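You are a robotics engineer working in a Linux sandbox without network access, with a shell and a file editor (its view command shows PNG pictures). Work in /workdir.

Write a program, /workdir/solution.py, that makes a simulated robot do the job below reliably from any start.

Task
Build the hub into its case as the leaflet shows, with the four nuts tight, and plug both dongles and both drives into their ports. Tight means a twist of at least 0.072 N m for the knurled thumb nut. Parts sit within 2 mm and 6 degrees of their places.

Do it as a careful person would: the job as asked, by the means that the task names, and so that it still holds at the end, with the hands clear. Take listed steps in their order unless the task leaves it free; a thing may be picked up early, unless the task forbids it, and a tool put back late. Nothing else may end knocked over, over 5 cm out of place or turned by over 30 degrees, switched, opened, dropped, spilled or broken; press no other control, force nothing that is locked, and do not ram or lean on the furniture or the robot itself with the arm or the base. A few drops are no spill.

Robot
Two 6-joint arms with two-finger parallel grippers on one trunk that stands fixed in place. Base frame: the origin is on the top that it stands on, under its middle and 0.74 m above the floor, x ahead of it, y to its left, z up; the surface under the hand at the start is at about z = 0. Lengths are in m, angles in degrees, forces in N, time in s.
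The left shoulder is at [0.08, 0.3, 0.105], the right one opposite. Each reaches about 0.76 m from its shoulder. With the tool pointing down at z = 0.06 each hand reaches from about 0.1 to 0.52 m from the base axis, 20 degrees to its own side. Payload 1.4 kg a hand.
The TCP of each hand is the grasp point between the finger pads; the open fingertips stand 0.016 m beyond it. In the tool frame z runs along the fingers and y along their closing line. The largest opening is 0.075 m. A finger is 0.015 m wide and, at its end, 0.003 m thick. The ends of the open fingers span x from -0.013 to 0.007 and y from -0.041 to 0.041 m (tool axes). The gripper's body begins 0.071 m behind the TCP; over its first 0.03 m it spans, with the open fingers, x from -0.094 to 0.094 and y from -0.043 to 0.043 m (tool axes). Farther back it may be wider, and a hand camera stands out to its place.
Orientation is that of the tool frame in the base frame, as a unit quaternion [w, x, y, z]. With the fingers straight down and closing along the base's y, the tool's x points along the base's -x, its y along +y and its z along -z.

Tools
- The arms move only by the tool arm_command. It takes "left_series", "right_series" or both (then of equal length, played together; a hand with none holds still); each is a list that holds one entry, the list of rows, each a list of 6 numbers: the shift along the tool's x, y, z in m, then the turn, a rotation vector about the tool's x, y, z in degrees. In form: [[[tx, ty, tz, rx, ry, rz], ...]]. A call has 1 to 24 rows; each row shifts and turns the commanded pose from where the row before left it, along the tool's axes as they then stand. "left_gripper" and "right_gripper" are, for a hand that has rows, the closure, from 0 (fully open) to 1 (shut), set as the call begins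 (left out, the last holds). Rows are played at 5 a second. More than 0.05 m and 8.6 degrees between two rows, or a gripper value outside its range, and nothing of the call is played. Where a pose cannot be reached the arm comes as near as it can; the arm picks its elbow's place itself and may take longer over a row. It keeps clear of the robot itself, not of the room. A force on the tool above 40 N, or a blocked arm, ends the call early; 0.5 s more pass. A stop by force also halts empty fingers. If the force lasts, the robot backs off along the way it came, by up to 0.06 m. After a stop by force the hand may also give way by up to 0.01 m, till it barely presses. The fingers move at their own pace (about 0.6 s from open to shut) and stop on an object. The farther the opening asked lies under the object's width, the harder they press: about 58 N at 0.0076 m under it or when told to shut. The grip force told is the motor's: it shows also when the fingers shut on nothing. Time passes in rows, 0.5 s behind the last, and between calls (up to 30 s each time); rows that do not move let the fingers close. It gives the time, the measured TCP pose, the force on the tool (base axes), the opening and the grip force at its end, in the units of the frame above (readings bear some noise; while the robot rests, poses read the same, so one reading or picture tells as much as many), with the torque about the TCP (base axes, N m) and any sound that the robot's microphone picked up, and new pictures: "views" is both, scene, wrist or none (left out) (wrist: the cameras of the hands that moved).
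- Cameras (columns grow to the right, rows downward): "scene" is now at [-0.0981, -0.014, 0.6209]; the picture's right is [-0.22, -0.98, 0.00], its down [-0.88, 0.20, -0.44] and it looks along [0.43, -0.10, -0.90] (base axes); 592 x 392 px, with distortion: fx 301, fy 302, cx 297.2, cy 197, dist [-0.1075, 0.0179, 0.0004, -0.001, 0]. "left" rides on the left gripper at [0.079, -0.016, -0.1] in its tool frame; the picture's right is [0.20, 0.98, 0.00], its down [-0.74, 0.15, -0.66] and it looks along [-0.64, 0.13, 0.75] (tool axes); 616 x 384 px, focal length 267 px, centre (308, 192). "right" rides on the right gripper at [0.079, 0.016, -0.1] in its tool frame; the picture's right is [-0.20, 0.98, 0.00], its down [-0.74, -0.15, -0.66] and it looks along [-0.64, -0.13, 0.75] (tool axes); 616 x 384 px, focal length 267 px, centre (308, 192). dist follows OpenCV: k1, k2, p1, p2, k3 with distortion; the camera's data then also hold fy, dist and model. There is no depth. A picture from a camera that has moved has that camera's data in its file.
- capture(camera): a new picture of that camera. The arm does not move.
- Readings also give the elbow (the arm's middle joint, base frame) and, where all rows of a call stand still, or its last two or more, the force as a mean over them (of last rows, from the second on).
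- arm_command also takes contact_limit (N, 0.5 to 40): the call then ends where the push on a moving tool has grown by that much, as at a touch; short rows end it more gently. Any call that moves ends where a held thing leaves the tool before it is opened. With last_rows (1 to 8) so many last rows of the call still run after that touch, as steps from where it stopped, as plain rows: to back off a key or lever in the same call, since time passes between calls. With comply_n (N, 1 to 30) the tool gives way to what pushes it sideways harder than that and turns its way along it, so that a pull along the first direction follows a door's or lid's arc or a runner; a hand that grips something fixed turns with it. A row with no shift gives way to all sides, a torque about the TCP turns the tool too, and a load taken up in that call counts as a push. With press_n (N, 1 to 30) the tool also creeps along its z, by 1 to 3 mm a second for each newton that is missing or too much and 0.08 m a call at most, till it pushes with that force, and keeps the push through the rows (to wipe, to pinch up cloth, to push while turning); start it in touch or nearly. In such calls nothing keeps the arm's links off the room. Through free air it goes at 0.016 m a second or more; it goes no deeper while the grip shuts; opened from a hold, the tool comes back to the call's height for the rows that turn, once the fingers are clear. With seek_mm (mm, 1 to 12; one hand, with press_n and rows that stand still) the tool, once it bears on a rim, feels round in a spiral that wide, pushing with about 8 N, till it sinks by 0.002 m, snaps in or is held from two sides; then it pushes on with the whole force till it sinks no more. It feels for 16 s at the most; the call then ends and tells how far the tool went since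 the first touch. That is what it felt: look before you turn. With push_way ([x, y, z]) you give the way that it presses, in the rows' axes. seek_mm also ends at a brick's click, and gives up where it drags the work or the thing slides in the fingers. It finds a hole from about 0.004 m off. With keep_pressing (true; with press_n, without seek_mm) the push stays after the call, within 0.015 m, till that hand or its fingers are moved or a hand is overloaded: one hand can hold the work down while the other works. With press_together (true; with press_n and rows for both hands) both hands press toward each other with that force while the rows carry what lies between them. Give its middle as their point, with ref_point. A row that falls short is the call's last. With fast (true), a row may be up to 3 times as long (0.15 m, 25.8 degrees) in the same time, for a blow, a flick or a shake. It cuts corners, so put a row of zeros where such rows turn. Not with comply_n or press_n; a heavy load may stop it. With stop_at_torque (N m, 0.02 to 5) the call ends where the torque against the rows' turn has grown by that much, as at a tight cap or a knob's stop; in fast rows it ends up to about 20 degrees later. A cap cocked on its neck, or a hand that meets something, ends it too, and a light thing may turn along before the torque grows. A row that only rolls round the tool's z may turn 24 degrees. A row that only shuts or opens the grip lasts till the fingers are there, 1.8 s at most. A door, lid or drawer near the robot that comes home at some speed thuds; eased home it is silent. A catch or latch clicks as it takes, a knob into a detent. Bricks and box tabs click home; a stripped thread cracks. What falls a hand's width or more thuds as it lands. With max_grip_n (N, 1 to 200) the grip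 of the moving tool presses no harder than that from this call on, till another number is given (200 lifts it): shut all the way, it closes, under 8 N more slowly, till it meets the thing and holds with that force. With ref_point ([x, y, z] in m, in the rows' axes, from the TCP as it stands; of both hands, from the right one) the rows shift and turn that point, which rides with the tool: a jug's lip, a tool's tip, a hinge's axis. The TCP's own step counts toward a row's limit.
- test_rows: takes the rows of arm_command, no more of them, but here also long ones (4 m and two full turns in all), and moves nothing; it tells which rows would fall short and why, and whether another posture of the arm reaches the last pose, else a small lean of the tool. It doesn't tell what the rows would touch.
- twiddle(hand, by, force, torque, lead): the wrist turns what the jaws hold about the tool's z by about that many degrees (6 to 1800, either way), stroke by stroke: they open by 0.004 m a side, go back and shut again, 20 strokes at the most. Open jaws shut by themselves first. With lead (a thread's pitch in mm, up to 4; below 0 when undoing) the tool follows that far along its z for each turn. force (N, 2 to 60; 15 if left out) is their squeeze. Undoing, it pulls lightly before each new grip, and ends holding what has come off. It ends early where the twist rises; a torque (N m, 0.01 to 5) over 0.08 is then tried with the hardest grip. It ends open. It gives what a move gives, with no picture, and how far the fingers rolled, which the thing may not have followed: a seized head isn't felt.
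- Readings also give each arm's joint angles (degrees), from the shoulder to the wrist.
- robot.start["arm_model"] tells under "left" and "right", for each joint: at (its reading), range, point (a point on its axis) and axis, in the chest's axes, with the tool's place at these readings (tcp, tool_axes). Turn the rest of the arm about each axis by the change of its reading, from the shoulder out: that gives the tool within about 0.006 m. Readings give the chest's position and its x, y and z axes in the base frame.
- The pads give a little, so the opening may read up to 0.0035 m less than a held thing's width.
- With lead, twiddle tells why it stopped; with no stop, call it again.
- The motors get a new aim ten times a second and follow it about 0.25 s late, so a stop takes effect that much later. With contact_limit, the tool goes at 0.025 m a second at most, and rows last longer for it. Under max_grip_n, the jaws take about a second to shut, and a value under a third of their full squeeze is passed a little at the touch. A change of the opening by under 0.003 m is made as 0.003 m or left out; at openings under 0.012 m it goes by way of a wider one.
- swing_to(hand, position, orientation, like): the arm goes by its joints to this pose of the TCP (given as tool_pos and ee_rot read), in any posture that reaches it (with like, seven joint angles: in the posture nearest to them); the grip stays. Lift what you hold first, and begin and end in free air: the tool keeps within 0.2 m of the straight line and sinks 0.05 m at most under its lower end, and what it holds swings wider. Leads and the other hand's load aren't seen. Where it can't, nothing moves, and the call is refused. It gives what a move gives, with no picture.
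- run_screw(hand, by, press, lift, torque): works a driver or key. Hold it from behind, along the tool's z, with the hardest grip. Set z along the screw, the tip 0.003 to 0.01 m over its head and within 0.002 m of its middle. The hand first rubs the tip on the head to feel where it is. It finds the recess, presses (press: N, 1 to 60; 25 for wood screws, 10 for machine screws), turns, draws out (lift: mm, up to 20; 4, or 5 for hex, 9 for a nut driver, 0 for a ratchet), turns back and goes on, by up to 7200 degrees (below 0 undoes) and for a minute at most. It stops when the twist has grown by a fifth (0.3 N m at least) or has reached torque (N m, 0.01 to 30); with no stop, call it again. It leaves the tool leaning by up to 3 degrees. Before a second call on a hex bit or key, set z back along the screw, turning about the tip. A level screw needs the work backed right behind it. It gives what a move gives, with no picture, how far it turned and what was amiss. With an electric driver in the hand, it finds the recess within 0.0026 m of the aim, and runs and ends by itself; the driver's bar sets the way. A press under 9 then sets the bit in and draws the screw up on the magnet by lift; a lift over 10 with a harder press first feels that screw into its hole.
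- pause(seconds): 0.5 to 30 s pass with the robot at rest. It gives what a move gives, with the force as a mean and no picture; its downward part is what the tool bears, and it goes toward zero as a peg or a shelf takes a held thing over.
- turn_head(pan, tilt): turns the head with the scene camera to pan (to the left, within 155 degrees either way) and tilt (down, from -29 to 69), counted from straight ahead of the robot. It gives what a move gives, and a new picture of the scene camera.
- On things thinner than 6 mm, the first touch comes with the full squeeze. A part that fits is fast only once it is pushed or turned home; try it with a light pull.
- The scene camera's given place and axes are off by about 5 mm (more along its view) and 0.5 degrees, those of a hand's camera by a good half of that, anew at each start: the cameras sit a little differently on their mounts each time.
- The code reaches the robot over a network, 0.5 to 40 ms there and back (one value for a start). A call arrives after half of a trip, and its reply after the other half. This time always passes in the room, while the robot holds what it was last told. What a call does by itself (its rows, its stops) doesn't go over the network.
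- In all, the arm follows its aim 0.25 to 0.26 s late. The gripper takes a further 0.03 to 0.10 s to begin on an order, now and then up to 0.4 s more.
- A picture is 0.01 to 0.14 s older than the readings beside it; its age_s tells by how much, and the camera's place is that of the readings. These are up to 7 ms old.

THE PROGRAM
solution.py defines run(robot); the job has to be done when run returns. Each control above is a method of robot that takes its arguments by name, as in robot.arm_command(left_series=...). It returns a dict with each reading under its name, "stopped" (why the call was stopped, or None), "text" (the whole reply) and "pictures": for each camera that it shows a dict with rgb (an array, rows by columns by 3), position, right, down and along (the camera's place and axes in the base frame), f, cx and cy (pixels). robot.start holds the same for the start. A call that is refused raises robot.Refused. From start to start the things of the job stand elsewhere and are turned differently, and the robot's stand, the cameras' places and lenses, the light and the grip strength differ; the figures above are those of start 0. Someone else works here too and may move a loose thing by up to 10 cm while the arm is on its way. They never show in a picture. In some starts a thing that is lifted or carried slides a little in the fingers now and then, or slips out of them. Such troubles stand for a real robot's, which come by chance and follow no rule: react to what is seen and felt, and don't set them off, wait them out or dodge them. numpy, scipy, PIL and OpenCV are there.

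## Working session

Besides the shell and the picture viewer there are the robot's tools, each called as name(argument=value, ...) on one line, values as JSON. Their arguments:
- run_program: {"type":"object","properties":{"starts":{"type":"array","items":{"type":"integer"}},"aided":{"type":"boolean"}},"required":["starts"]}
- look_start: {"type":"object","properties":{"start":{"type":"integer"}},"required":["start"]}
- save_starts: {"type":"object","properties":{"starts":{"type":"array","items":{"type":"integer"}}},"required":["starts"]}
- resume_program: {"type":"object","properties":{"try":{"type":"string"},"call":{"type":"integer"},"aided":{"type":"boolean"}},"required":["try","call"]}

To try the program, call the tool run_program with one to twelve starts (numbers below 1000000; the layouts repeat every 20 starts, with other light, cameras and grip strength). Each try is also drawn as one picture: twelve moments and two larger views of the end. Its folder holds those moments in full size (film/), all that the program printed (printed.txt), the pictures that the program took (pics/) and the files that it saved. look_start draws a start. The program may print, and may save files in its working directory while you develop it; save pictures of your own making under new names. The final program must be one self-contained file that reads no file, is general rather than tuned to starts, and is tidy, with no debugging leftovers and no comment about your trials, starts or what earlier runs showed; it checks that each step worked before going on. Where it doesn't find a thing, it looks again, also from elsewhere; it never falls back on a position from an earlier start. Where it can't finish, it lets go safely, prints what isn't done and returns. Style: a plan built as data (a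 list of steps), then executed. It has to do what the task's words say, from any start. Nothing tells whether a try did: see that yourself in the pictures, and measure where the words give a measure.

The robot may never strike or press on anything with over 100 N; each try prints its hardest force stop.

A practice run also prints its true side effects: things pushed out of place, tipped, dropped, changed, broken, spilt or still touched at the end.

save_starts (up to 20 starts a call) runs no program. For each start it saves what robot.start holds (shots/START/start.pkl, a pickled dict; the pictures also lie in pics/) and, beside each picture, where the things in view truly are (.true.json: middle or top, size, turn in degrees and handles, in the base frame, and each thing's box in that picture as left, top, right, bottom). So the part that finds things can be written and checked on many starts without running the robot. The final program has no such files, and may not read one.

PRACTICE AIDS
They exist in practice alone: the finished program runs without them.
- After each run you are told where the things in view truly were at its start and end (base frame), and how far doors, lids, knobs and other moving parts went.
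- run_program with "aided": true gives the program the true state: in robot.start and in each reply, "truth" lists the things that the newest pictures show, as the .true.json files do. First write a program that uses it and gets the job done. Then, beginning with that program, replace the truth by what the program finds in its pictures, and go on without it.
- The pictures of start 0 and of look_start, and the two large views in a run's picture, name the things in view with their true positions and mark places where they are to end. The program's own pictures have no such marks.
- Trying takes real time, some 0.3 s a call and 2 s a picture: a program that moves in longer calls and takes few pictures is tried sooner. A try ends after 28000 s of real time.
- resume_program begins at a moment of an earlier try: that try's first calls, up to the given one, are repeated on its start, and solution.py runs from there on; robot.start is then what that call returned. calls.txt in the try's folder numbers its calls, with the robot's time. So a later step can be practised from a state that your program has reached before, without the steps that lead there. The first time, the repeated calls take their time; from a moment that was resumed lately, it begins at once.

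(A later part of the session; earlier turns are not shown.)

View /tmp/scenes0.png

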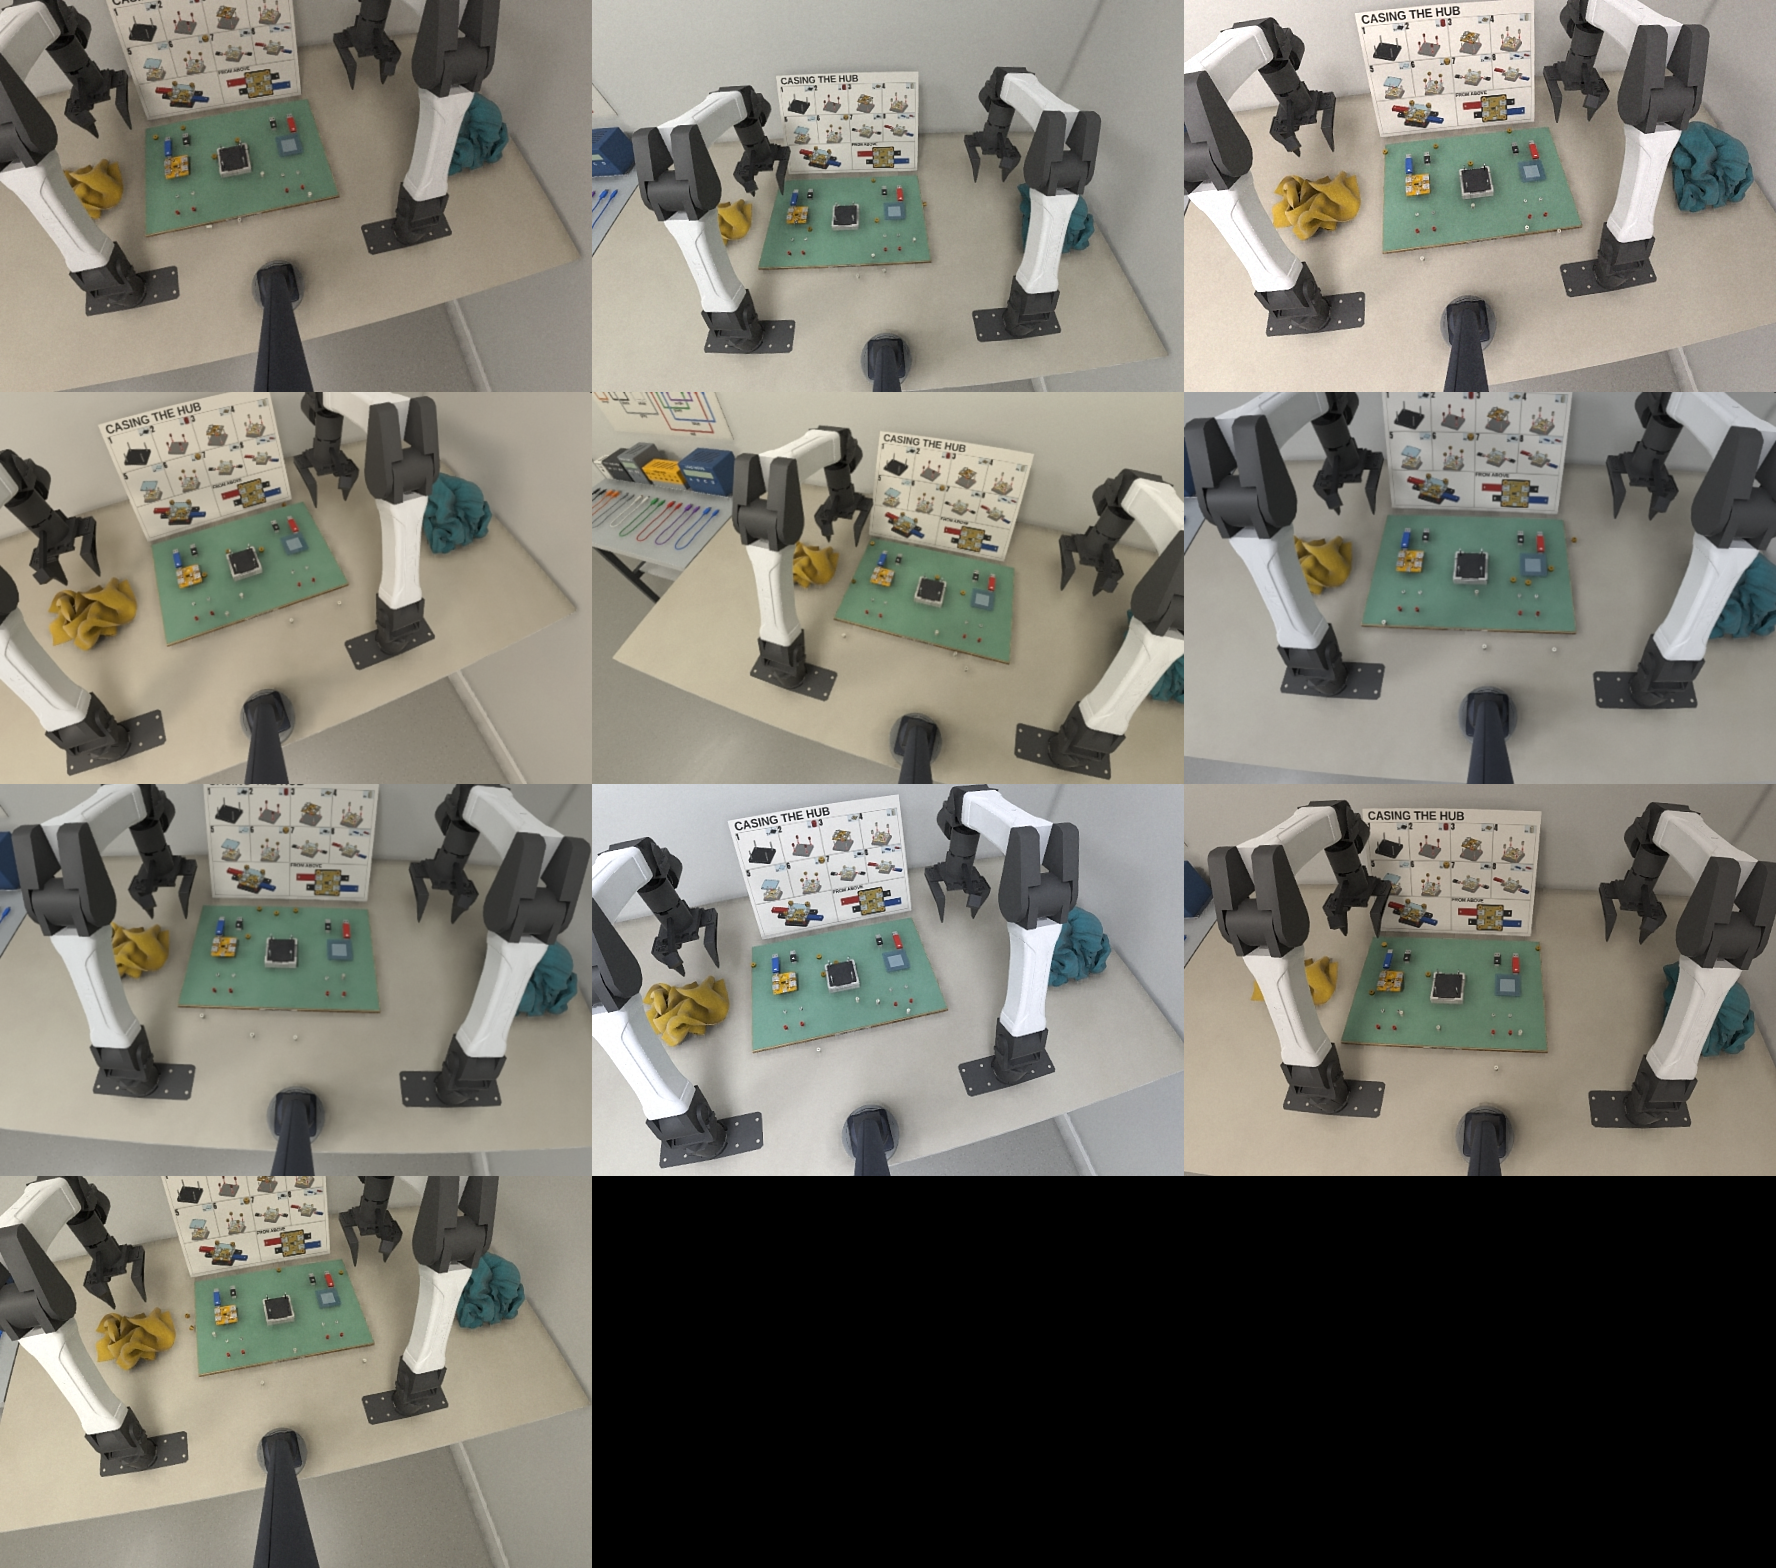

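```bash
mkdir -p /workdir/dev && cd /workdir && cat > dev/base.py <<'EOF'
import numpy as np, cv2, pickle, json
from scipy.spatial.transform import Rotation as Rot
np.set_printoptions(precision=4, suppress=True, linewidth=200)
DOWN = np.diag([-1.0, 1.0, -1.0])
def qR(q): return Rot.from_quat([q[1], q[2], q[3], q[0]]).as_matrix()
def rz(a): return Rot.from_euler('z', a, degrees=True).as_matrix()
def ry(a): return Rot.from_euler('y', a, degrees=True).as_matrix()
def rx(a): return Rot.from_euler('x', a, degrees=True).as_matrix()
class Arm:
    def __init__(s, robot, side):
        s.robot, s.side = robot, side
        s.take(robot.start)
        s.cp, s.cR = s.p.copy(), s.R.copy()
    def take(s, r):
        s.r = r
        s.p = np.array(r[s.side + '_tool_pos']); s.R = qR(r[s.side + '_ee_rot'])
        s.F = np.array(r[s.side + '_wrist_force']); s.w = r[s.side + '_grip_width']
        s.q = np.array(r[s.side + '_joint angles'])
    def rows(s, p, R, step=0.03, ang=7.0):
        p = np.array(p, float)
        rv = Rot.from_matrix(s.cR.T @ R).as_rotvec(degrees=True)
        n = int(max(1, np.ceil(np.linalg.norm(p - s.cp) / step), np.ceil(np.linalg.norm(rv) / ang)))
        out = []; Rc = s.cR.copy()
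        for i in range(n):
            out.append(list(Rc.T @ (p - s.cp) / n) + list(rv / n))
            Rc = Rc @ Rot.from_rotvec(rv / n, degrees=True).as_matrix()
        return [[float(v) for v in r] for r in out]
    def move(s, p, R=None, grip=None, step=0.03, still=0, **kw):
        R = s.cR if R is None else R
        rows = s.rows(p, R, step) + [[0.0] * 6] * still
        while rows:
            a = {s.side + '_series': [rows[:24]]}
            if grip is not None: a[s.side + '_gripper'] = grip
            rows = rows[24:]
            s.take(s.robot.arm_command(**a, **kw))
        s.cp, s.cR = np.array(p, float), R
        return s.r
    def err(s):
        return (s.p - s.cp) * 1000, Rot.from_matrix(s.R @ s.cR.T).as_rotvec(degrees=True)
    def look(s):
        return s.robot.capture(camera=s.side)
EOF
cat dev/base.py > solution.py && cat >> solution.py <<'EOF'
def run(robot):
    L = Arm(robot, 'left'); Rr = Arm(robot, 'right')
    print([ (t['name'], t['centre']) for t in robot.start['truth']] if isinstance(robot.start['truth'], list) else robot.start['truth'])
    for y in (0.18, 0.08, -0.02):
        for (x, z) in ((0.50, 0.19), (0.46, 0.12)):
            r = L.move([x, y, z], ry(-12) @ rz(-10) @ DOWN)
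            print(L.cp, L.err(), L.F, r['stopped'])
            r = L.look()
    print(r['text'])
    L.move([0.35, 0.05, 0.14], DOWN)
    for p in ([0.30, 0.045, 0.09], [0.31, 0.18, 0.06], [0.31, -0.09, 0.09], [0.21, 0.15, 0.06], [0.21, 0.03, 0.06],[0.21, -0.06, 0.06]):
        r = L.move(p, DOWN)
        print(L.cp, L.err(), L.F, r['stopped'])
        rr = L.look()
        print(json.dumps(rr['truth']))
    print(r['text'])
EOF
```

```text
(no output)
```

run_program(starts=[0], aided=true)

```text
start 0: the program ran to its end; ended at 20 s after 25 calls; force stops 0; side effects: hc kit is still touched; picture: runs/002_start0/film.png
truly, at the start (base frame, m): soldered hub middle [0.321, 0.18, 0.028], turned -90.0 degrees; case cover middle [0.321, -0.09, 0.026], turned -90.0 degrees; knurled thumb nut middle [0.428, 0.233, 0.015], turned 5.0 degrees; knurled thumb nut middle [0.441, 0.162, 0.015], turned -59.0 degrees; short dongle middle [0.399, 0.155, 0.023], turned -90.0 degrees; long drive middle [0.387, -0.11, 0.023], turned -90.0 degrees; short dongle middle [0.399, -0.065, 0.023], turned -90.0 degrees; long drive middle [0.387, 0.2, 0.023], turned -90.0 degrees; yellow towel middle [0.311, 0.431, 0.022], its own corners [[0.363, 0.542, 0.007], [0.267, 0.53, 0.001], [0.25, 0.473, 0.009], [0.389, 0.339, 0.001]], 20% lying open; teal t-shirt middle [0.268, -0.529, 0.046], its own corners (two of the hem, then the upper outer ends) [[0.169, -0.486, 0.002], [0.201, -0.505, 0.001], [0.171, -0.569, 0.03], [0.171, -0.554, 0.004]], the middle of its top edge [0.326, -0.55, 0.078], 12% lying open; case bottom middle [0.311, 0.045, 0.043], turned -90.0 degrees; case kit board middle [0.321, 0.045, 0.015], turned -90.0 degrees; hub case leaflet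 middle [0.593, 0.047, 0.133], turned -91.0 degrees
truly, at the end (base frame, m): soldered hub middle [0.304, 0.099, 0.028], turned -82.0 degrees; case cover middle [0.331, -0.167, 0.026], turned -86.0 degrees; short spacer middle [0.196, 0.059, 0.019], turned -85.0 degrees; long spacer middle [0.151, 0.119, 0.003], turned -176.0 degrees; short spacer middle [0.188, 0.109, 0.014], turned 130.0 degrees; long drive middle [0.401, -0.181, 0.023], turned -84.0 degrees; short dongle middle [0.41, -0.135, 0.023], turned -84.0 degrees; case bottom middle [0.311, -0.035, 0.043], turned -84.0 degrees; case kit board middle [0.321, -0.034, 0.015], turned -84.0 degrees; teal t-shirt middle [0.268, -0.529, 0.046], its own corners (two of the hem, then the upper outer ends) [[0.169, -0.486, 0.002], [0.201, -0.505, 0.001], [0.171, -0.569, 0.03], [0.171, -0.554, 0.004]], the middle of its top edge [0.326, -0.55, 0.079], 12% lying open; hub case leaflet middle [0.593, 0.047, 0.133], turned -91.0 degrees; yellow towel middle [0.311, 0.431, 0.022], its own corners [[0.363, 0.542, 0.007], [0.267, 0.53, 0.001], [0.25, 0.473, 0.009], [0.389, 0.339, 0.001]], 20% lying open
0.01, 0.018]}, {"name": "short dongle", "centre": [0.384, 0.085, 0.023], "size": [0.015, 0.007, 0.032], "yaw": -82.0, "tilt": 90, "foot_top_z": [0.019, 0.026]}, {"name": "long drive", "centre": [0.401, -0.181, 0.023], "size": [0.016, 0.007, 0.056], "yaw": -84.0, "tilt": 90, "foot_top_z": [0.019, 0.026]}, {"name": "short dongle", "centre": [0.41, -0.135, 0.023], "size": [0.015, 0.007, 0.032], "yaw": -84.0, "tilt": 90, "foot_top_z": [0.019, 0.026]}, {"name": "long drive", "centre": [0.366, 0.128, 0.023], "size": [0.016, 0.007, 0.056], "yaw": -82.0, "tilt": 90, "foot_top_z": [0.019, 0.026]}, {"name": "case bottom", "centre":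 [0.311, -0.035, 0.043], "size": [0.062, 0.062, 0.034], "yaw": -84.0, "tilt": 0, "foot_top_z": [0.026, 0.06]}, {"name": "case kit board", "centre": [0.321, -0.034, 0.015], "size": [0.44, 0.3, 0.03], "yaw": -84.0, "tilt": 0, "foot_top_z": [0.0, 0.03]}, {"name": "teal t-shirt", "centre": [0.268, -0.529, 0.046], "corners": [[0.187, -0.624, 0.005], [0.313, -0.647, 0.01], [0.355, -0.443, 0.068], [0.171, -0.428, 0.015]], "top_z": 0.141, "own_corners": [[0.169, -0.486, 0.002], [0.201, -0.505, 0.001], [0.171, -0.569, 0.03], [0.171, -0.554, 0.004]], "lies_open": 0.12, "neck": [0.326, -0.55, 0.079]}, {"name": "hub case leaflet", "centre": [0.593, 0.047, 0.133], "size": [0.42, 0.193, 0.265], "yaw": -91.0, "tilt": 0, "foot_top_z": [0.0, 0.265]}, {"name": "yellow towel", "centre": [0.311, 0.431, 0.022], "corners": [[0.267, 0.53, 0.001], [0.267, 0.333, 0.004], [0.389, 0.339, 0.001], [0.363, 0.542, 0.007]], "top_z": 0.067, "own_corners": [[0.363, 0.542, 0.007], [0.267, 0.53, 0.001], [0.25, 0.473, 0.009], [0.389, 0.339, 0.001]], "lies_open": 0.2}]
clock: 19.5
left_tool_pos: [0.1384, 0.0532, 0.0245]
left_ee_rot: [-0.054, -0.038, 0.995, 0.068]
left_wrist_force: [-1.6, 10.6, 1.6]
left_wrist_torque: [-0.3, -0.19, 0.16]
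left_grip_width: 0.0745
left_finger_force: 0.0
left_joint angles: [62.0, 13.9, 0.0, 114.5, 61.5, 87.9, 66.2]
left_elbow: [0.099, 0.2259, 0.3608]
right_tool_pos: [0.3941, -0.2969, 0.1208]
right_ee_rot: [-0.024, 0.001, 1.0, 0.001]
right_wrist_force: [-0.1, 0.6, -0.3]
right_wrist_torque: [0.03, -0.02, -0.01]
right_grip_width: 0.0749
right_finger_force: 0.0
right_joint angles: [0.4, 26.6, 0.0, 73.2, 82.9, 89.8, 0.5]
right_elbow: [0.1981, -0.2992, 0.3409]
left joints allow a turn about the tool's z of: [200.0, -50.0]
chest position: [-0.0, -0.0002, 0.1051]
chest axes: [[1.0, 0.0, 0.0], [0.0, 1.0, 0.0], [0.0, 0.0, 1.0]]
head pan, tilt: [-12.8, 64.0]
```

```bash
cd /workdir && ls runs/002_start0 runs/002_start0/pics runs/002_start0/film; cut -c1-250 runs/002_start0/printed.txt | head -70; cat runs/002_start0/calls.txt | cut -c1-200
```

```text
runs/002_start0:
calls.txt
film
film.png
pics
printed.txt
solution.py

runs/002_start0/film:
00_0s.png
01_0s.png
02_5s.png
03_5s.png
04_5s.png
05_10s.png
06_10s.png
07_17s.png
08_17s.png
09_17s.png
10_20s.png
11_20s.png

runs/002_start0/pics:
000_left.json
000_left.png
000_right.json
000_right.png
000_scene.json
000_scene.png
002_left.json
002_left.png
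004_left.json
004_left.png
006_left.json
006_left.png
009_left.json
009_left.png
011_left.json
011_left.png
013_left.json
013_left.png
017_left.json
017_left.png
019_left.json
019_left.png
021_left.json
021_left.png
024_left.json
024_left.png
026_left.json
026_left.png
028_left.json
028_left.png
[('soldered hub', [0.321, 0.18, 0.028]), ('case cover', [0.321, -0.09, 0.026]), ('knurled thumb nut', [0.428, 0.233, 0.015]), ('knurled thumb nut', [0.441, 0.162, 0.015]), ('short dongle', [0.399, 0.155, 0.023]), ('long drive', [0.387, -0.11, 0.023])
[0.5  0.18 0.19] (array([-43.2,  56.6, -38. ]), array([-1.0583,  4.4415,  4.8525])) [-4.4  1.7 -2.7] None
[0.46 0.18 0.12] (array([-57. ,  52. , -35.5]), array([-0.7473,  6.7181,  4.8974])) [ 5.2 -0.9  2.1] None
[0.5  0.08 0.19] (array([-47.7,  74.5, -52.2]), array([-1.6163,  4.6052,  4.7943])) [-10.5   4.   -5.7] None
[0.46 0.08 0.12] (array([-58. ,  71.6, -49.7]), array([-0.9005,  6.2718,  4.88  ])) [ 7.6 -1.2  2. ] None
[ 0.5  -0.02  0.19] (array([-54.1, 101.4, -73. ]), array([-1.9842,  4.1801,  4.639 ])) [-6.6  4.4 -3.9] None
[ 0.46 -0.02  0.12] (array([-67.6, 100.1, -71.2]), array([-0.777 ,  6.3759,  4.8933])) [10.5 -4.4  0.6] None
taken
[0.3   0.045 0.09 ] (array([-73.7,  86.8, -53.1]), array([-0.688,  5.733,  4.701])) [ 5.8 -2.8  0.8] None
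[{"name": "soldered hub", "centre": [0.321, 0.18, 0.028], "size": [0.054, 0.054, 0.007], "yaw": -90.0, "tilt": 0, "foot_top_z": [0.024, 0.031]}, {"name": "case cover", "centre": [0.321, -0.09, 0.026], "size": [0.058, 0.058, 0.003], "yaw": -90.0, "til
[0.31 0.18 0.06] (array([-78.8,  39.2, -27.6]), array([-13.6807,   4.7135,   7.5876])) [  1.8 -13.9  18.9] None
[{"name": "soldered hub", "centre": [0.321, 0.18, 0.028], "size": [0.054, 0.054, 0.007], "yaw": -90.0, "tilt": 0, "foot_top_z": [0.024, 0.031]}, {"name": "case cover", "centre": [0.321, -0.09, 0.026], "size": [0.058, 0.058, 0.003], "yaw": -90.0, "til
[ 0.31 -0.09  0.09] (array([-84. , 161. , -50.9]), array([17.0475,  9.4453,  2.9948])) [-4.7 16.6 -0.3] None
[{"name": "soldered hub", "centre": [0.307, 0.084, 0.028], "size": [0.054, 0.054, 0.007], "yaw": -81.0, "tilt": 0, "foot_top_z": [0.024, 0.031]}, {"name": "case cover", "centre": [0.341, -0.181, 0.025], "size": [0.058, 0.058, 0.003], "yaw": -85.0, "t
[0.21 0.15 0.06] (array([-55.8,  44.8, -37.1]), array([-8.0336,  0.4591,  5.7383])) [ 2.6 -5.6  6.9] None
[{"name": "soldered hub", "centre": [0.304, 0.099, 0.027], "size": [0.054, 0.054, 0.007], "yaw": -82.0, "tilt": 0, "foot_top_z": [0.024, 0.031]}, {"name": "case cover", "centre": [0.331, -0.167, 0.025], "size": [0.058, 0.058, 0.003], "yaw": -86.0, "t
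[0.21 0.03 0.06] (array([-61.6, 114. , -27.5]), array([8.149 , 1.3773, 5.1648])) [ 7.5 16.  19.3] None
[{"name": "soldered hub", "centre": [0.304, 0.099, 0.028], "size": [0.054, 0.054, 0.007], "yaw": -82.0, "tilt": 0, "foot_top_z": [0.024, 0.031]}, {"name": "case cover", "centre": [0.331, -0.167, 0.026], "size": [0.058, 0.058, 0.003], "yaw": -86.0, "t
[ 0.21 -0.06  0.06] (array([-71.6, 113.2, -35.5]), array([7.8078, 6.2003, 4.3632])) [-1.6 10.6  1.6] None
[{"name": "soldered hub", "centre": [0.304, 0.099, 0.028], "size": [0.054, 0.054, 0.007], "yaw": -82.0, "tilt": 0, "foot_top_z": [0.024, 0.031]}, {"name": "case cover", "centre": [0.331, -0.167, 0.026], "size": [0.058, 0.058, 0.003], "yaw": -86.0, "t
clock: 19.5
left_tool_pos: [0.1384, 0.0532, 0.0245]
left_ee_rot: [-0.054, -0.038, 0.995, 0.068]
left_wrist_force: [-1.6, 10.6, 1.6]
left_wrist_torque: [-0.3, -0.19, 0.16]
left_grip_width: 0.0745
left_finger_force: 0.0
left_joint angles: [62.0, 13.9, 0.0, 114.5, 61.5, 87.9, 66.2]
left_elbow: [0.099, 0.2259, 0.3608]
right_tool_pos: [0.3941, -0.2969, 0.1208]
right_ee_rot: [-0.024, 0.001, 1.0, 0.001]
right_wrist_force: [-0.1, 0.6, -0.3]
right_wrist_torque: [0.03, -0.02, -0.01]
right_grip_width: 0.0749
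right_finger_force: 0.0
right_joint angles: [0.4, 26.6, 0.0, 73.2, 82.9, 89.8, 0.5]
right_elbow: [0.1981, -0.2992, 0.3409]
left joints allow a turn about the tool's z of: [200.0, -50.0]
chest position: [-0.0, -0.0002, 0.1051]
chest axes: [[1.0, 0.0, 0.0], [0.0, 1.0, 0.0], [0.0, 0.0, 1.0]]
head pan, tilt: [-12.8, 64.0]
1 1.4 s arm_command
2 1.4 s capture
3 2.5 s arm_command
4 2.5 s capture
5 4.2 s arm_command
6 4.2 s capture
7 5.3 s arm_command
8 5.3 s capture
9 6.7 s arm_command
10 6.7 s capture
11 7.8 s arm_command
12 7.8 s capture
13 9.4 s arm_command
14 10.5 s arm_command
15 10.5 s capture
16 12.1 s arm_command
17 12.1 s capture
18 14.6 s arm_command
19 14.6 s capture
20 17.0 s arm_command
21 17.0 s capture
22 18.3 s arm_command
23 18.3 s capture
24 19.5 s arm_command
25 19.5 s capture
```

View /workdir/runs/002_start0/film.png

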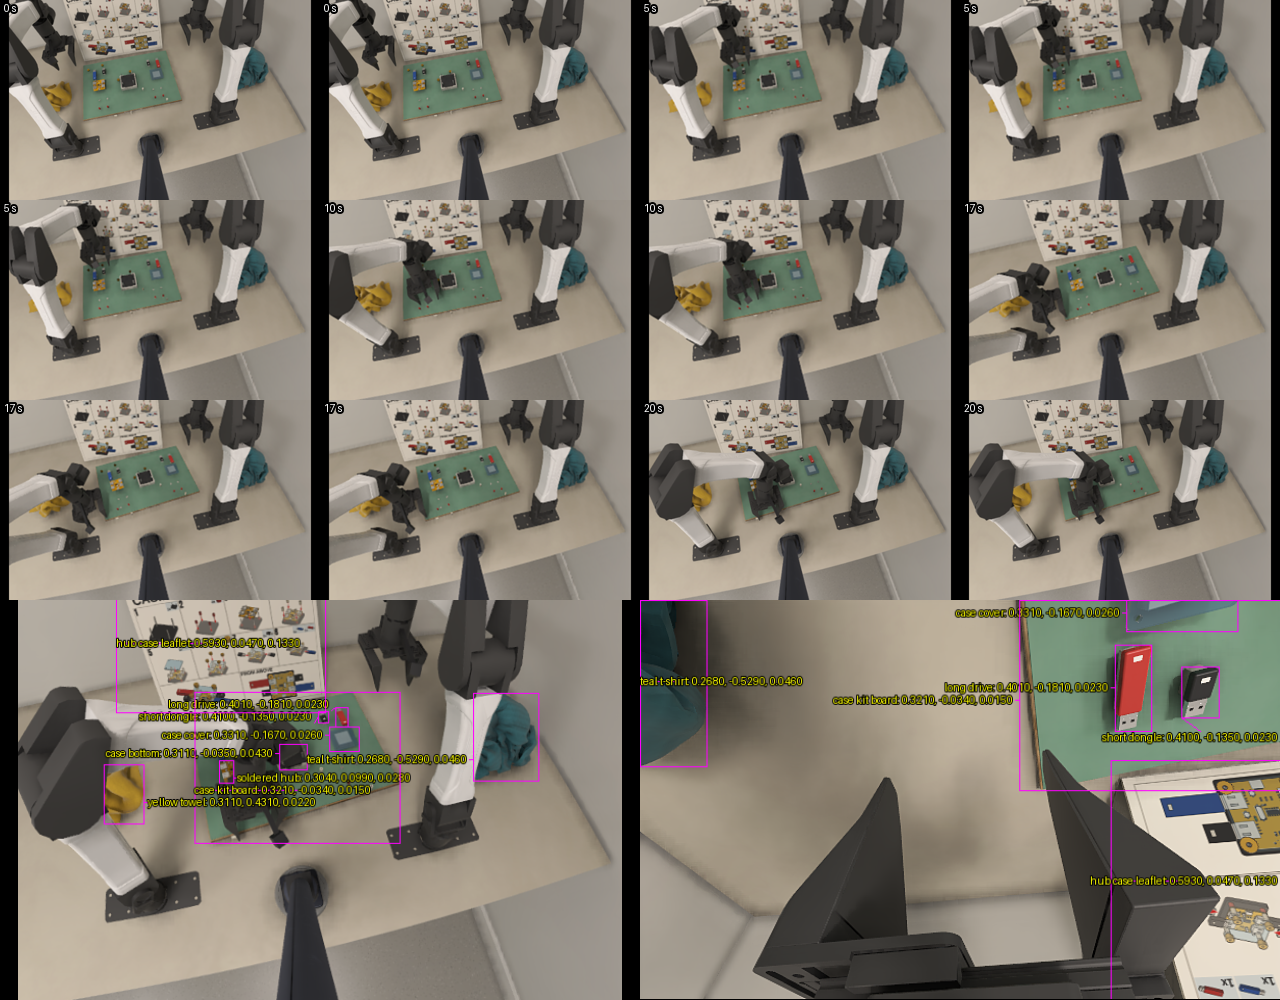

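```bash
cd /workdir && cat dev/base.py > solution.py && cat >> solution.py <<'EOF'
def run(robot):
    L = Arm(robot, 'left'); Rr = Arm(robot, 'right')
    def short(r): return ' | '.join(l for l in r['text'].split('\n') if not l.startswith(('right_', 'chest', 'head')))
    r = L.move([0.45, 0.18, 0.19], ry(-12) @ rz(-10) @ DOWN)
    print(L.cp, L.err(), short(r)); print(r.keys())
    for i in range(2):
        r = robot.pause(seconds=0.5); L.take(r); print(L.err(), L.F)
    r = L.move(L.cp, still=2); print(L.cp, L.err(), short(r))
    r = L.move([0.35, 0.1, 0.19], DOWN, step=0.015, still=2); print(L.cp, L.err(), short(r))
    r = L.move([0.35, 0.2, 0.19], DOWN, step=0.015, still=2); print(L.cp, L.err(), short(r))
    r = L.move([0.35, 0.1, 0.19], DOWN, step=0.03); print(L.cp, L.err(), short(r))
    r = L.move([0.35, 0.2, 0.19], DOWN, step=0.03); print(L.cp, L.err(), short(r))
    print(robot.test_rows(left_series=[L.rows([0.5, -0.1, 0.05], DOWN)]))
EOF
python3 -c "
from PIL import Image
W=Image.new('RGB',(616*2,384*2))
for i,n in enumerate(['002','006','011','013']): W.paste(Image.open(f'runs/002_start0/pics/{n}_left.png').rotate(180),((i%2)*616,(i//2)*384))
W.save('/tmp/a.png')"
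```

```text
(no output)
```

run_program(starts=[0], aided=true)

```text
start 0: the program ran to its end; ended at 11 s after 9 calls; force stops 0; side effects: none; picture: runs/003_start0/film.png
truly, at the start (base frame, m): soldered hub middle [0.321, 0.18, 0.028], turned -90.0 degrees; case cover middle [0.321, -0.09, 0.026], turned -90.0 degrees; knurled thumb nut middle [0.428, 0.233, 0.015], turned 5.0 degrees; knurled thumb nut middle [0.441, 0.162, 0.015], turned -59.0 degrees; short dongle middle [0.399, 0.155, 0.023], turned -90.0 degrees; long drive middle [0.387, -0.11, 0.023], turned -90.0 degrees; short dongle middle [0.399, -0.065, 0.023], turned -90.0 degrees; long drive middle [0.387, 0.2, 0.023], turned -90.0 degrees; yellow towel middle [0.311, 0.431, 0.022], its own corners [[0.363, 0.542, 0.007], [0.267, 0.53, 0.001], [0.25, 0.473, 0.009], [0.389, 0.339, 0.001]], 20% lying open; teal t-shirt middle [0.268, -0.529, 0.046], its own corners (two of the hem, then the upper outer ends) [[0.169, -0.486, 0.002], [0.201, -0.505, 0.001], [0.171, -0.569, 0.03], [0.171, -0.554, 0.004]], the middle of its top edge [0.326, -0.55, 0.078], 12% lying open; case bottom middle [0.311, 0.045, 0.043], turned -90.0 degrees; case kit board middle [0.321, 0.045, 0.015], turned -90.0 degrees; hub case leaflet middle [0.593, 0.047, 0.133], turned -91.0 degrees
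truly, at the end (base frame, m): soldered hub middle [0.321, 0.18, 0.028], turned -90.0 degrees; case cover middle [0.321, -0.09, 0.026], turned -90.0 degrees; knurled thumb nut middle [0.428, 0.233, 0.015], turned 5.0 degrees; knurled thumb nut middle [0.441, 0.162, 0.015], turned -59.0 degrees; short dongle middle [0.399, 0.155, 0.023], turned -90.0 degrees; long drive middle [0.387, -0.11, 0.023], turned -90.0 degrees; short dongle middle [0.399, -0.065, 0.023], turned -90.0 degrees; long drive middle [0.387, 0.2, 0.023], turned -90.0 degrees; yellow towel middle [0.311, 0.431, 0.022], its own corners [[0.363, 0.542, 0.007], [0.267, 0.53, 0.001], [0.25, 0.473, 0.009], [0.389, 0.339, 0.001]], 20% lying open; teal t-shirt middle [0.268, -0.529, 0.046], its own corners (two of the hem, then the upper outer ends) [[0.169, -0.486, 0.002], [0.201, -0.505, 0.001], [0.171, -0.569, 0.03], [0.171, -0.554, 0.004]], the middle of its top edge [0.326, -0.55, 0.078], 12% lying open; hub case leaflet middle [0.593, 0.047, 0.133], turned -91.0 degrees; case bottom middle [0.311, 0.045, 0.043], turned -90.0 degrees; case kit board middle [0.321, 0.045, 0.015], turned -90.0 degrees
hes the last pose from here)', 'left hand would fall short': 'row 5, 6, 7, 8, 9, 10, 11, 12, 13 (row 5: joint 4 at its end (1 is at the shoulder); short by 0.01 m and 0.0 degrees; no clear posture reaches the last pose from here)', 'truth': [{'name': 'soldered hub', 'centre': [0.321, 0.18, 0.028], 'size': [0.054, 0.054, 0.007], 'yaw': -90.0, 'tilt': 0, 'foot_top_z': [0.024, 0.031]}, {'name': 'case cover', 'centre': [0.321, -0.09, 0.026], 'size': [0.058, 0.058, 0.003], 'yaw': -90.0, 'tilt': 0, 'foot_top_z': [0.024, 0.027]}, {'name': 'knurled thumb nut', 'centre': [0.428, 0.233, 0.015], 'size': [0.012, 0.012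, 0.009], 'yaw': 5.0, 'tilt': 0, 'foot_top_z': [0.01, 0.019]}, {'name': 'knurled thumb nut', 'centre': [0.441, 0.162, 0.015], 'size': [0.012, 0.012, 0.009], 'yaw': -59.0, 'tilt': 0, 'foot_top_z': [0.01, 0.019]}, {'name': 'short dongle', 'centre': [0.399, 0.155, 0.023], 'size': [0.015, 0.007, 0.032], 'yaw': -90.0, 'tilt': 90, 'foot_top_z': [0.019, 0.026]}, {'name': 'long drive', 'centre': [0.387, -0.11, 0.023], 'size': [0.016, 0.007, 0.056], 'yaw': -90.0, 'tilt': 90, 'foot_top_z': [0.019, 0.026]}, {'name': 'short dongle', 'centre': [0.399, -0.065, 0.023], 'size': [0.015, 0.007, 0.032], 'yaw': -90.0, 'tilt': 90, 'foot_top_z': [0.019, 0.026]}, {'name': 'long drive', 'centre': [0.387, 0.2, 0.023], 'size': [0.016, 0.007, 0.056], 'yaw': -90.0, 'tilt': 90, 'foot_top_z': [0.019, 0.026]}, {'name': 'yellow towel', 'centre': [0.311, 0.431, 0.022], 'corners': [[0.267, 0.53, 0.001], [0.267, 0.333, 0.004], [0.389, 0.339, 0.001], [0.363, 0.542, 0.007]], 'top_z': 0.067, 'own_corners': [[0.363, 0.542, 0.007], [0.267, 0.53, 0.001], [0.25, 0.473, 0.009], [0.389, 0.339, 0.001]], 'lies_open': 0.2}, {'name': 'teal t-shirt', 'centre': [0.268, -0.529, 0.046], 'corners': [[0.187, -0.624, 0.005], [0.313, -0.647, 0.01], [0.355, -0.443, 0.068], [0.172, -0.427, 0.015]], 'top_z': 0.141, 'own_corners': [[0.169, -0.486, 0.002], [0.201, -0.505, 0.001], [0.171, -0.569, 0.03], [0.171, -0.554, 0.004]], 'lies_open': 0.12, 'neck': [0.326, -0.55, 0.078]}, {'name': 'hub case leaflet', 'centre': [0.593, 0.047, 0.133], 'size': [0.42, 0.193, 0.265], 'yaw': -91.0, 'tilt': 0, 'foot_top_z': [0.0, 0.265]}, {'name': 'case bottom', 'centre': [0.311, 0.045, 0.043], 'size': [0.062, 0.062, 0.034], 'yaw': -90.0, 'tilt': 0, 'foot_top_z': [0.026, 0.06]}, {'name': 'case kit board', 'centre': [0.321, 0.045, 0.015], 'size': [0.44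, 0.3, 0.03], 'yaw': -90.0, 'tilt': 0, 'foot_top_z': [0.0, 0.03]}], 'pictures': {}}
```

View /tmp/a.png

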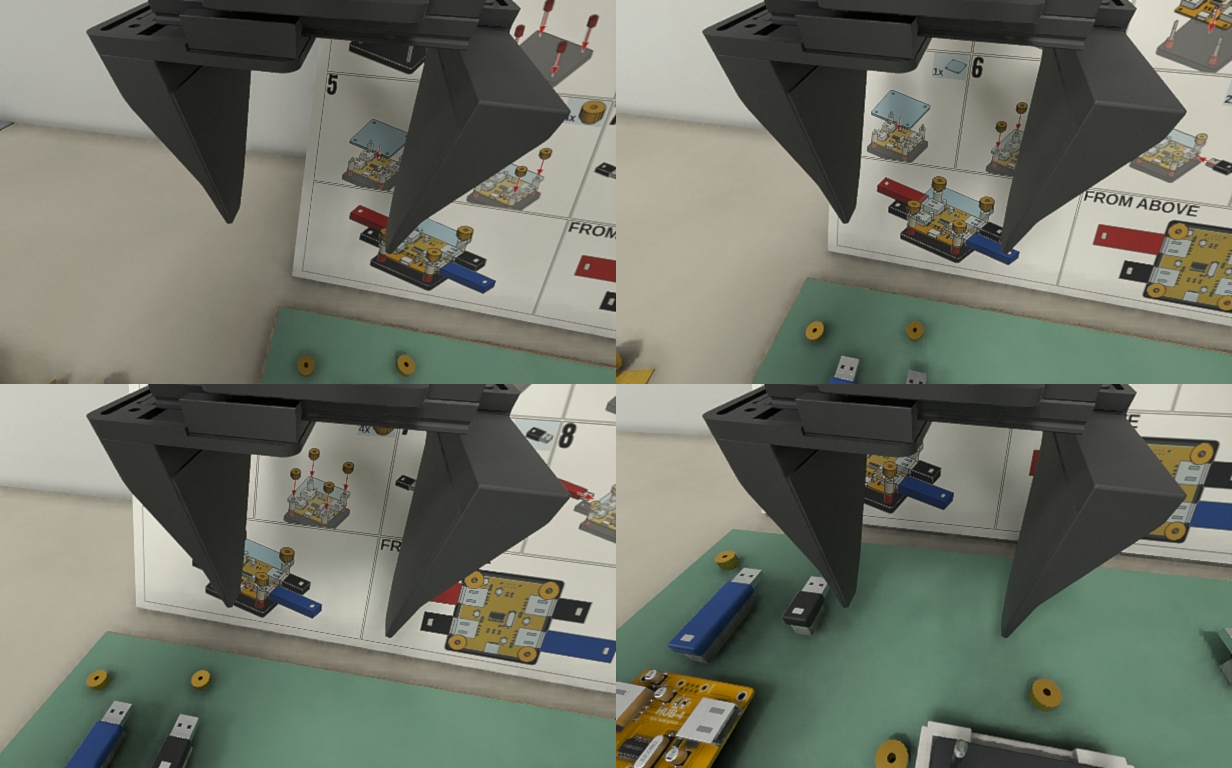

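```bash
cd /workdir && cut -c1-900 runs/003_start0/printed.txt; cat runs/003_start0/calls.txt
```

```text
[0.45 0.18 0.19] (array([ -3.5,  20.7, -13.3]), array([-0.8393,  0.416 ,  1.6098])) clock: 1.6 | left_tool_pos: [0.4465, 0.2007, 0.1767] | left_ee_rot: [0.101, 0.072, 0.992, 0.003] | left_wrist_force: [-3.1, 1.9, -2.2] | left_wrist_torque: [-0.08, -0.2, 0.03] | left_grip_width: 0.0749 | left_finger_force: 0.0 | left_joint angles: [14.8, 32.0, 0.0, 50.4, 86.3, 92.5, 6.2] | left_elbow: [0.2149, 0.2588, 0.329] | left hand out of reach, approached as far as the arm can: row 5 (row 5: joint 4 at its end (1 is at the shoulder); short by 0.029 m and 3.0 degrees) | left joints allow a turn about the tool's z of: [130.0, -110.0]
dict_keys(['stopped', 'text', 'clock', 'left_tool_pos', 'left_ee_rot', 'left_wrist_force', 'left_wrist_torque', 'left_grip_width', 'left_finger_force', 'left_joint angles', 'left_elbow', 'left hand out of reach, approached as far as the arm can', 'right_tool_pos', 'right_ee_rot', 'right_wrist_force', 'right_wrist_torque', 'right_grip_width', 'right_finger_force', 'right_joint angles', 'right_elbow', "left joints allow a turn about the tool's z of", 'chest position', 'chest axes', 'head pan, tilt', 'truth', 'pictures'])
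(array([ -3.5,  20.7, -13.3]), array([-0.8393,  0.416 ,  1.6098])) [-2.8  1.5 -2.3]
(array([ -3.5,  20.6, -13.3]), array([-0.8393,  0.416 ,  1.6098])) [-2.9  1.  -2.6]
[0.45 0.18 0.19] (array([ -3.5,  20.6, -13.3]), array([-0.8393,  0.416 ,  1.6098])) clock: 4.7 | left_tool_pos: [0.4465, 0.2006, 0.1767] | left_ee_rot: [0.101, 0.072, 0.992, 0.003] | left_wrist_force: [-3.0, 1.2, -2.9] | left_mean force: [-2.9, 1.43, -2.43] | left_wrist_torque: [-0.09, -0.18, 0.01] | left_grip_width: 0.0749 | left_finger_force: 0.0 | left_joint angles: [14.8, 32.0, 0.0, 50.4, 86.3, 92.5, 6.2] | left_elbow: [0.2149, 0.2588, 0.329] | left joints allow a turn about the tool's z of: [130.0, -110.0]
[0.35 0.1  0.19] (array([ 77.8,  88.3, -19. ]), array([ 0.3444, -8.9546, -6.6586])) clock: 5.6 | left_tool_pos: [0.4278, 0.1883, 0.171] | left_ee_rot: [0.078, 0.058, 0.995, 0.003] | left_wrist_force: [-2.0, 2.2, -1.9] | left_wrist_torque: [-0.06, -0.1, -0.02] | left_grip_width: 0.0749 | left_finger_force: 0.0 | left_joint angles: [16.8, 30.2, 0.0, 54.5, 86.6, 92.4, 10.0] | left_elbow: [0.2059, 0.2559, 0.333] | left hand out of reach, approached as far as the arm can: row 2 (row 2: joint 4 at its end (1 is at the shoulder); short by 0.007 m and 1.0 degrees) | left joints allow a turn about the tool's z of: [130.0, -110.0]
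[0.35 0.2  0.19] (array([ 83.3,  87.2, -16.8]), array([ 0.6884, -8.0319, -6.4255])) clock: 8.0 | left_tool_pos: [0.4333, 0.2872, 0.1732] | left_ee_rot: [0.07, 0.056, 0.996, 0.006] | left_wrist_force: [-0.4, -0.7, -0.9] | left_mean force: [-0.7, -0.91, -0.79] | left_wrist_torque: [0.04, 0.0, 0.0] | left_grip_width: 0.0749 | left_finger_force: 0.1 | left_joint angles: [2.7, 28.0, 0.0, 57.5, 86.5, 90.7, -3.8] | left_elbow: [0.204, 0.2931, 0.338] | left joints allow a turn about the tool's z of: [120.0, -120.0]
[0.35 0.1  0.19] (array([ 74. ,  88.6, -16.6]), array([ 0.1148, -8.9546, -6.6586])) clock: 9.3 | left_tool_pos: [0.424, 0.1886, 0.1734] | left_ee_rot: [0.078, 0.058, 0.995, 0.001] | left_wrist_force: [-9.2, 4.8, -5.8] | left_wrist_torque: [-0.09, -0.09, -0.1] | left_grip_width: 0.0749 | left_finger_force: 0.1 | left_joint angles: [16.8, 29.2, 0.0, 55.5, 86.6, 92.1, 10.0] | left_elbow: [0.2029, 0.2571, 0.3349] | left joints allow a turn about the tool's z of: [130.0, -110.0]
[0.35 0.2  0.19] (array([ 83. ,  87.7, -16.3]), array([ 0.6884, -8.1459, -6.5397])) clock: 10.6 | left_tool_pos: [0.433, 0.2877, 0.1737] | left_ee_rot: [0.071, 0.057, 0.996, 0.006] | left_wrist_force: [-8.2, -0.1, -5.6] | left_wrist_torque: [0.03, -0.08, 0.03] | left_grip_width: 0.0749 | left_finger_force: 0.0 | left_joint angles: [2.6, 27.8, 0.0, 57.7, 86.4, 90.6, -3.9] | left_elbow: [0.203, 0.293, 0.339] | left joints allow a turn about the tool's z of: [120.0, -120.0]
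{'stopped': None, 'text': 'left hand would fall short: row 5, 6, 7, 8, 9, 10, 11, 12, 13 (row 5: joint 4 at its end (1 is at the shoulder); short by 0.01 m and 0.0 degrees; no clear posture reaches the last pose from here)', 'left hand would fall short': 'row 5, 6, 7, 8, 9, 10, 11, 12, 13 (row 5: joint 4 at its end (1 is at the shoulder); short by 0.01 m and 0.0 degrees; no clear posture reaches the last pose from here)', 'truth': [{'name': 'soldered hub', 'centre': [0.321, 0.18, 0.028], 'size': [0.054, 0.054, 0.007], 'yaw': -90.0, 'tilt': 0, 'foot_top_z': [0.024, 0.031]}, {'name': 'case cover', 'centre': [0.321, -0.09, 0.026], 'size': [0.058, 0.058, 0.003], 'yaw': -90.0, 'tilt': 0, 'foot_top_z': [0.024, 0.027]}, {'name': 'knurled thumb nut', 'centre': [0.428, 0.233, 0.015], 'size': [0.012, 0.012, 0.009], 'yaw': 5.0, 'tilt': 0, 'foot_top_z': [0.01, 0.019]}, {'name': 'knurled thumb nut', 
1 1.6 s arm_command
2 2.6 s pause
3 3.6 s pause
4 4.7 s arm_command
5 5.6 s arm_command
6 8.0 s arm_command
7 9.3 s arm_command
8 10.6 s arm_command
9 10.6 s test_rows
```

```bash
cd /workdir && cat > dev/kin.py <<'EOF'
import numpy as np, pickle
from scipy.spatial.transform import Rotation as Rot
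np.set_printoptions(precision=4, suppress=True, linewidth=200)
class Kin:
    IDX=[0,1,3,4,5,6]
    def __init__(s,start,side):
        m=start['arm_model'][side]; c=np.array(start['chest position'])
        s.at=np.array(m['at'])[s.IDX]; s.rng=np.array(m['range'])[s.IDX]
        s.pt=np.array(m['point'])[s.IDX]+c; s.ax=np.array(m['axis'])[s.IDX]
        s.ax/=np.linalg.norm(s.ax,axis=1)[:,None]
        s.tcp=np.array(m['tcp'])+c; s.R0=np.array(m['tool_axes']).T
    def fk(s,q):
        R=np.eye(3); t=np.zeros(3); A=[];P=[]
        for i in range(6):
            A.append(R@s.ax[i]); P.append(R@s.pt[i]+t)
            Ri=Rot.from_rotvec(s.ax[i]*np.radians(q[i]-s.at[i])).as_matrix()
            t=t+R@(s.pt[i]-Ri@s.pt[i]); R=R@Ri
        p=R@s.tcp+t; A=np.array(A);P=np.array(P)
        return p,R@s.R0,np.vstack([np.cross(A,p-P).T,A.T])
    def ik(s,p,R,q=None):
        q=s.at.copy() if q is None else np.array(q,float)
        for it in range(60):
            pp,RR,J=s.fk(q)
            e=np.r_[p-pp,Rot.from_matrix(R@RR.T).as_rotvec()]
            if np.abs(e).max()<1e-5: return q,True
            dq=np.linalg.solve(J.T@J+1e-6*np.eye(6),J.T@e)
            q=q+np.degrees(dq*min(1,0.4/np.abs(dq).max()))
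        return q,False
    def margin(s,q): return np.minimum(q-s.rng[:,0],s.rng[:,1]-q)
if __name__=='__main__':
    st=pickle.load(open('shots/0/start.pkl','rb'))
    DOWN = np.diag([-1.0, 1.0, -1.0])
    K=Kin(st,'left')
    for q in ([14.8, 32.0, 50.4, 86.3, 92.5, 6.2],[62.0, 13.9, 114.5, 61.5, 87.9, 66.2]): print(K.fk(np.array(q))[0])
    for tilt in (-45,-30,-15,0,15,30,45,70,90):
        print('tilt',tilt)
        for r in (0.12,0.16,0.2,0.25,0.3,0.35,0.4,0.45,0.5,0.55,0.6):
            zs=[]
            R=Rot.from_euler('y',-tilt,degrees=True).as_matrix()@DOWN
            for z in np.arange(0.0,0.35,0.01):
                q,ok=K.ik(np.array([0.06+r,0.3,z]),R)
                if ok and K.margin(q).min()>2: zs.append(z)
            print(f' r{r}:',f'{min(zs):.2f}-{max(zs):.2f}' if zs else '-',end='')
        print()
EOF
python3 dev/kin.py
```

```text
[0.4464 0.2003 0.1766]
[0.1384 0.0536 0.0241]
tilt -45
 r0.12: 0.00-0.06 r0.16: 0.00-0.04 r0.2: 0.00-0.01 r0.25: - r0.3: - r0.35: - r0.4: - r0.45: - r0.5: - r0.55: - r0.6: -
tilt -30
 r0.12: 0.00-0.09 r0.16: 0.00-0.08 r0.2: 0.00-0.07 r0.25: 0.00-0.04 r0.3: 0.00-0.00 r0.35: - r0.4: - r0.45: - r0.5: - r0.55: - r0.6: -
tilt -15
 r0.12: 0.00-0.12 r0.16: 0.00-0.12 r0.2: 0.00-0.12 r0.25: 0.00-0.11 r0.3: 0.00-0.08 r0.35: 0.00-0.05 r0.4: - r0.45: - r0.5: - r0.55: - r0.6: -
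tilt 0
 r0.12: 0.00-0.14 r0.16: 0.00-0.16 r0.2: 0.00-0.17 r0.25: 0.00-0.17 r0.3: 0.00-0.16 r0.35: 0.00-0.13 r0.4: 0.00-0.10 r0.45: 0.00-0.04 r0.5: - r0.55: - r0.6: -
tilt 15
 r0.12: 0.00-0.18 r0.16: 0.00-0.20 r0.2: 0.00-0.22 r0.25: 0.00-0.23 r0.3: 0.00-0.22 r0.35: 0.00-0.21 r0.4: 0.00-0.19 r0.45: 0.00-0.15 r0.5: 0.00-0.09 r0.55: - r0.6: -
tilt 30
 r0.12: 0.00-0.23 r0.16: 0.00-0.26 r0.2: 0.00-0.28 r0.25: 0.00-0.29 r0.3: 0.00-0.30 r0.35: 0.00-0.29 r0.4: 0.00-0.27 r0.45: 0.00-0.25 r0.5: 0.00-0.20 r0.55: 0.00-0.13 r0.6: 0.00-0.01
tilt 45
 r0.12: 0.04-0.29 r0.16: 0.00-0.33 r0.2: 0.00-0.34 r0.25: 0.00-0.34 r0.3: 0.00-0.34 r0.35: 0.00-0.34 r0.4: 0.00-0.34 r0.45: 0.00-0.33 r0.5: 0.00-0.29 r0.55: 0.00-0.24 r0.6: 0.00-0.17
tilt 70
 r0.12: 0.21-0.34 r0.16: 0.17-0.34 r0.2: 0.10-0.34 r0.25: 0.08-0.34 r0.3: 0.05-0.34 r0.35: 0.00-0.34 r0.4: 0.00-0.34 r0.45: 0.00-0.34 r0.5: 0.00-0.34 r0.55: 0.00-0.34 r0.6: 0.00-0.34
tilt 90
 r0.12: 0.30-0.34 r0.16: 0.28-0.34 r0.2: 0.23-0.34 r0.25: 0.16-0.34 r0.3: 0.15-0.34 r0.35: 0.09-0.34 r0.4: 0.08-0.34 r0.45: 0.06-0.34 r0.5: 0.03-0.34 r0.55: 0.00-0.34 r0.6: 0.00-0.34
```

```bash
cd /workdir && python3 - <<'EOF'
k=open('dev/kin.py').read().split("if __name__")[0].split('linewidth=200)\n')[1]
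b=open('dev/base.py').read()
b=b.replace('class Arm:',k+'class Arm:').replace("s.take(robot.start)\n","s.take(robot.start); s.K = Kin(robot.start, side)\n")
b=b.replace("        rows = s.rows(p, R, step)","        q, ok = s.K.ik(np.array(p), R, s.q[Kin.IDX])\n        if not ok or s.K.margin(q).min() < 2: print('UNREACHABLE', p, q); return s.r\n        rows = s.rows(p, R, step)")
b=b.replace("            s.take(s.robot.arm_command(**a, **kw))\n","            s.take(s.robot.arm_command(**a, **kw))\n            if s.r['stopped'] or 'out of reach' in s.r['text']: print('STOP', s.r['stopped'], [l for l in s.r['text'].split('\\n') if 'reach' in l])\n")
b+='''
def pose(yaw, tilt): return rz(yaw) @ ry(-tilt) @ DOWN
'''
open('dev/base.py','w').write(b)
EOF
cat dev/base.py > solution.py && cat >> solution.py <<'EOF'
def run(robot):
    L = Arm(robot, 'left'); Rr = Arm(robot, 'right')
    log = []
    def snap(A):
        r = A.look(); log.append((A.side, A.p, A.R, A.q, r['pictures'][A.side], r['truth']))
        print(len(log) - 1, A.cp, *A.err(), A.F)
    L.move([0.42, 0.25, 0.13], pose(0, 20))
    L.move([0.45, 0.2, 0.2], pose(-10, 40))
    for (x, z) in ((0.585, 0.26), (0.54, 0.18)):
        for y in (0.19, 0.10, 0.01, -0.07):
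            L.move([x - 0.03 * (y < 0), y, z], pose(-10, 55)); snap(L)
        L.move([0.5, 0.19, z], pose(-10, 50))
    L.move([0.35, 0.15, 0.15], pose(-20, 15))
    for p, yaw, t in (([0.35, 0.045, 0.09], 0, 10), ([0.33, 0.045, 0.08], 0, 35), ([0.33, 0.045, 0.08], -60, 10), ([0.37, 0.18, 0.07], 0, 0), ([0.45, 0.18, 0.06], 0, 10), ([0.36, 0.18, 0.07], -70, 30), ([0.27, 0.15, 0.06], 0, 0), ([0.23, 0.13, 0.05], 0, 30), ([0.24, 0.03, 0.05], 0, 0)):
        L.move(p, pose(yaw, t)); snap(L)
    L.move([0.25, 0.25, 0.12], pose(0, 0))
    for p, yaw, t in (([0.36, -0.09, 0.07], 0, 0), ([0.33, -0.09, 0.06], 30, 40), ([0.25, -0.06, 0.06], 0, 0)):
        Rr.move(p, pose(yaw, t)); snap(Rr)
    pickle.dump(log, open('log.pkl', 'wb'))
EOF
```

```text
(no output)
```

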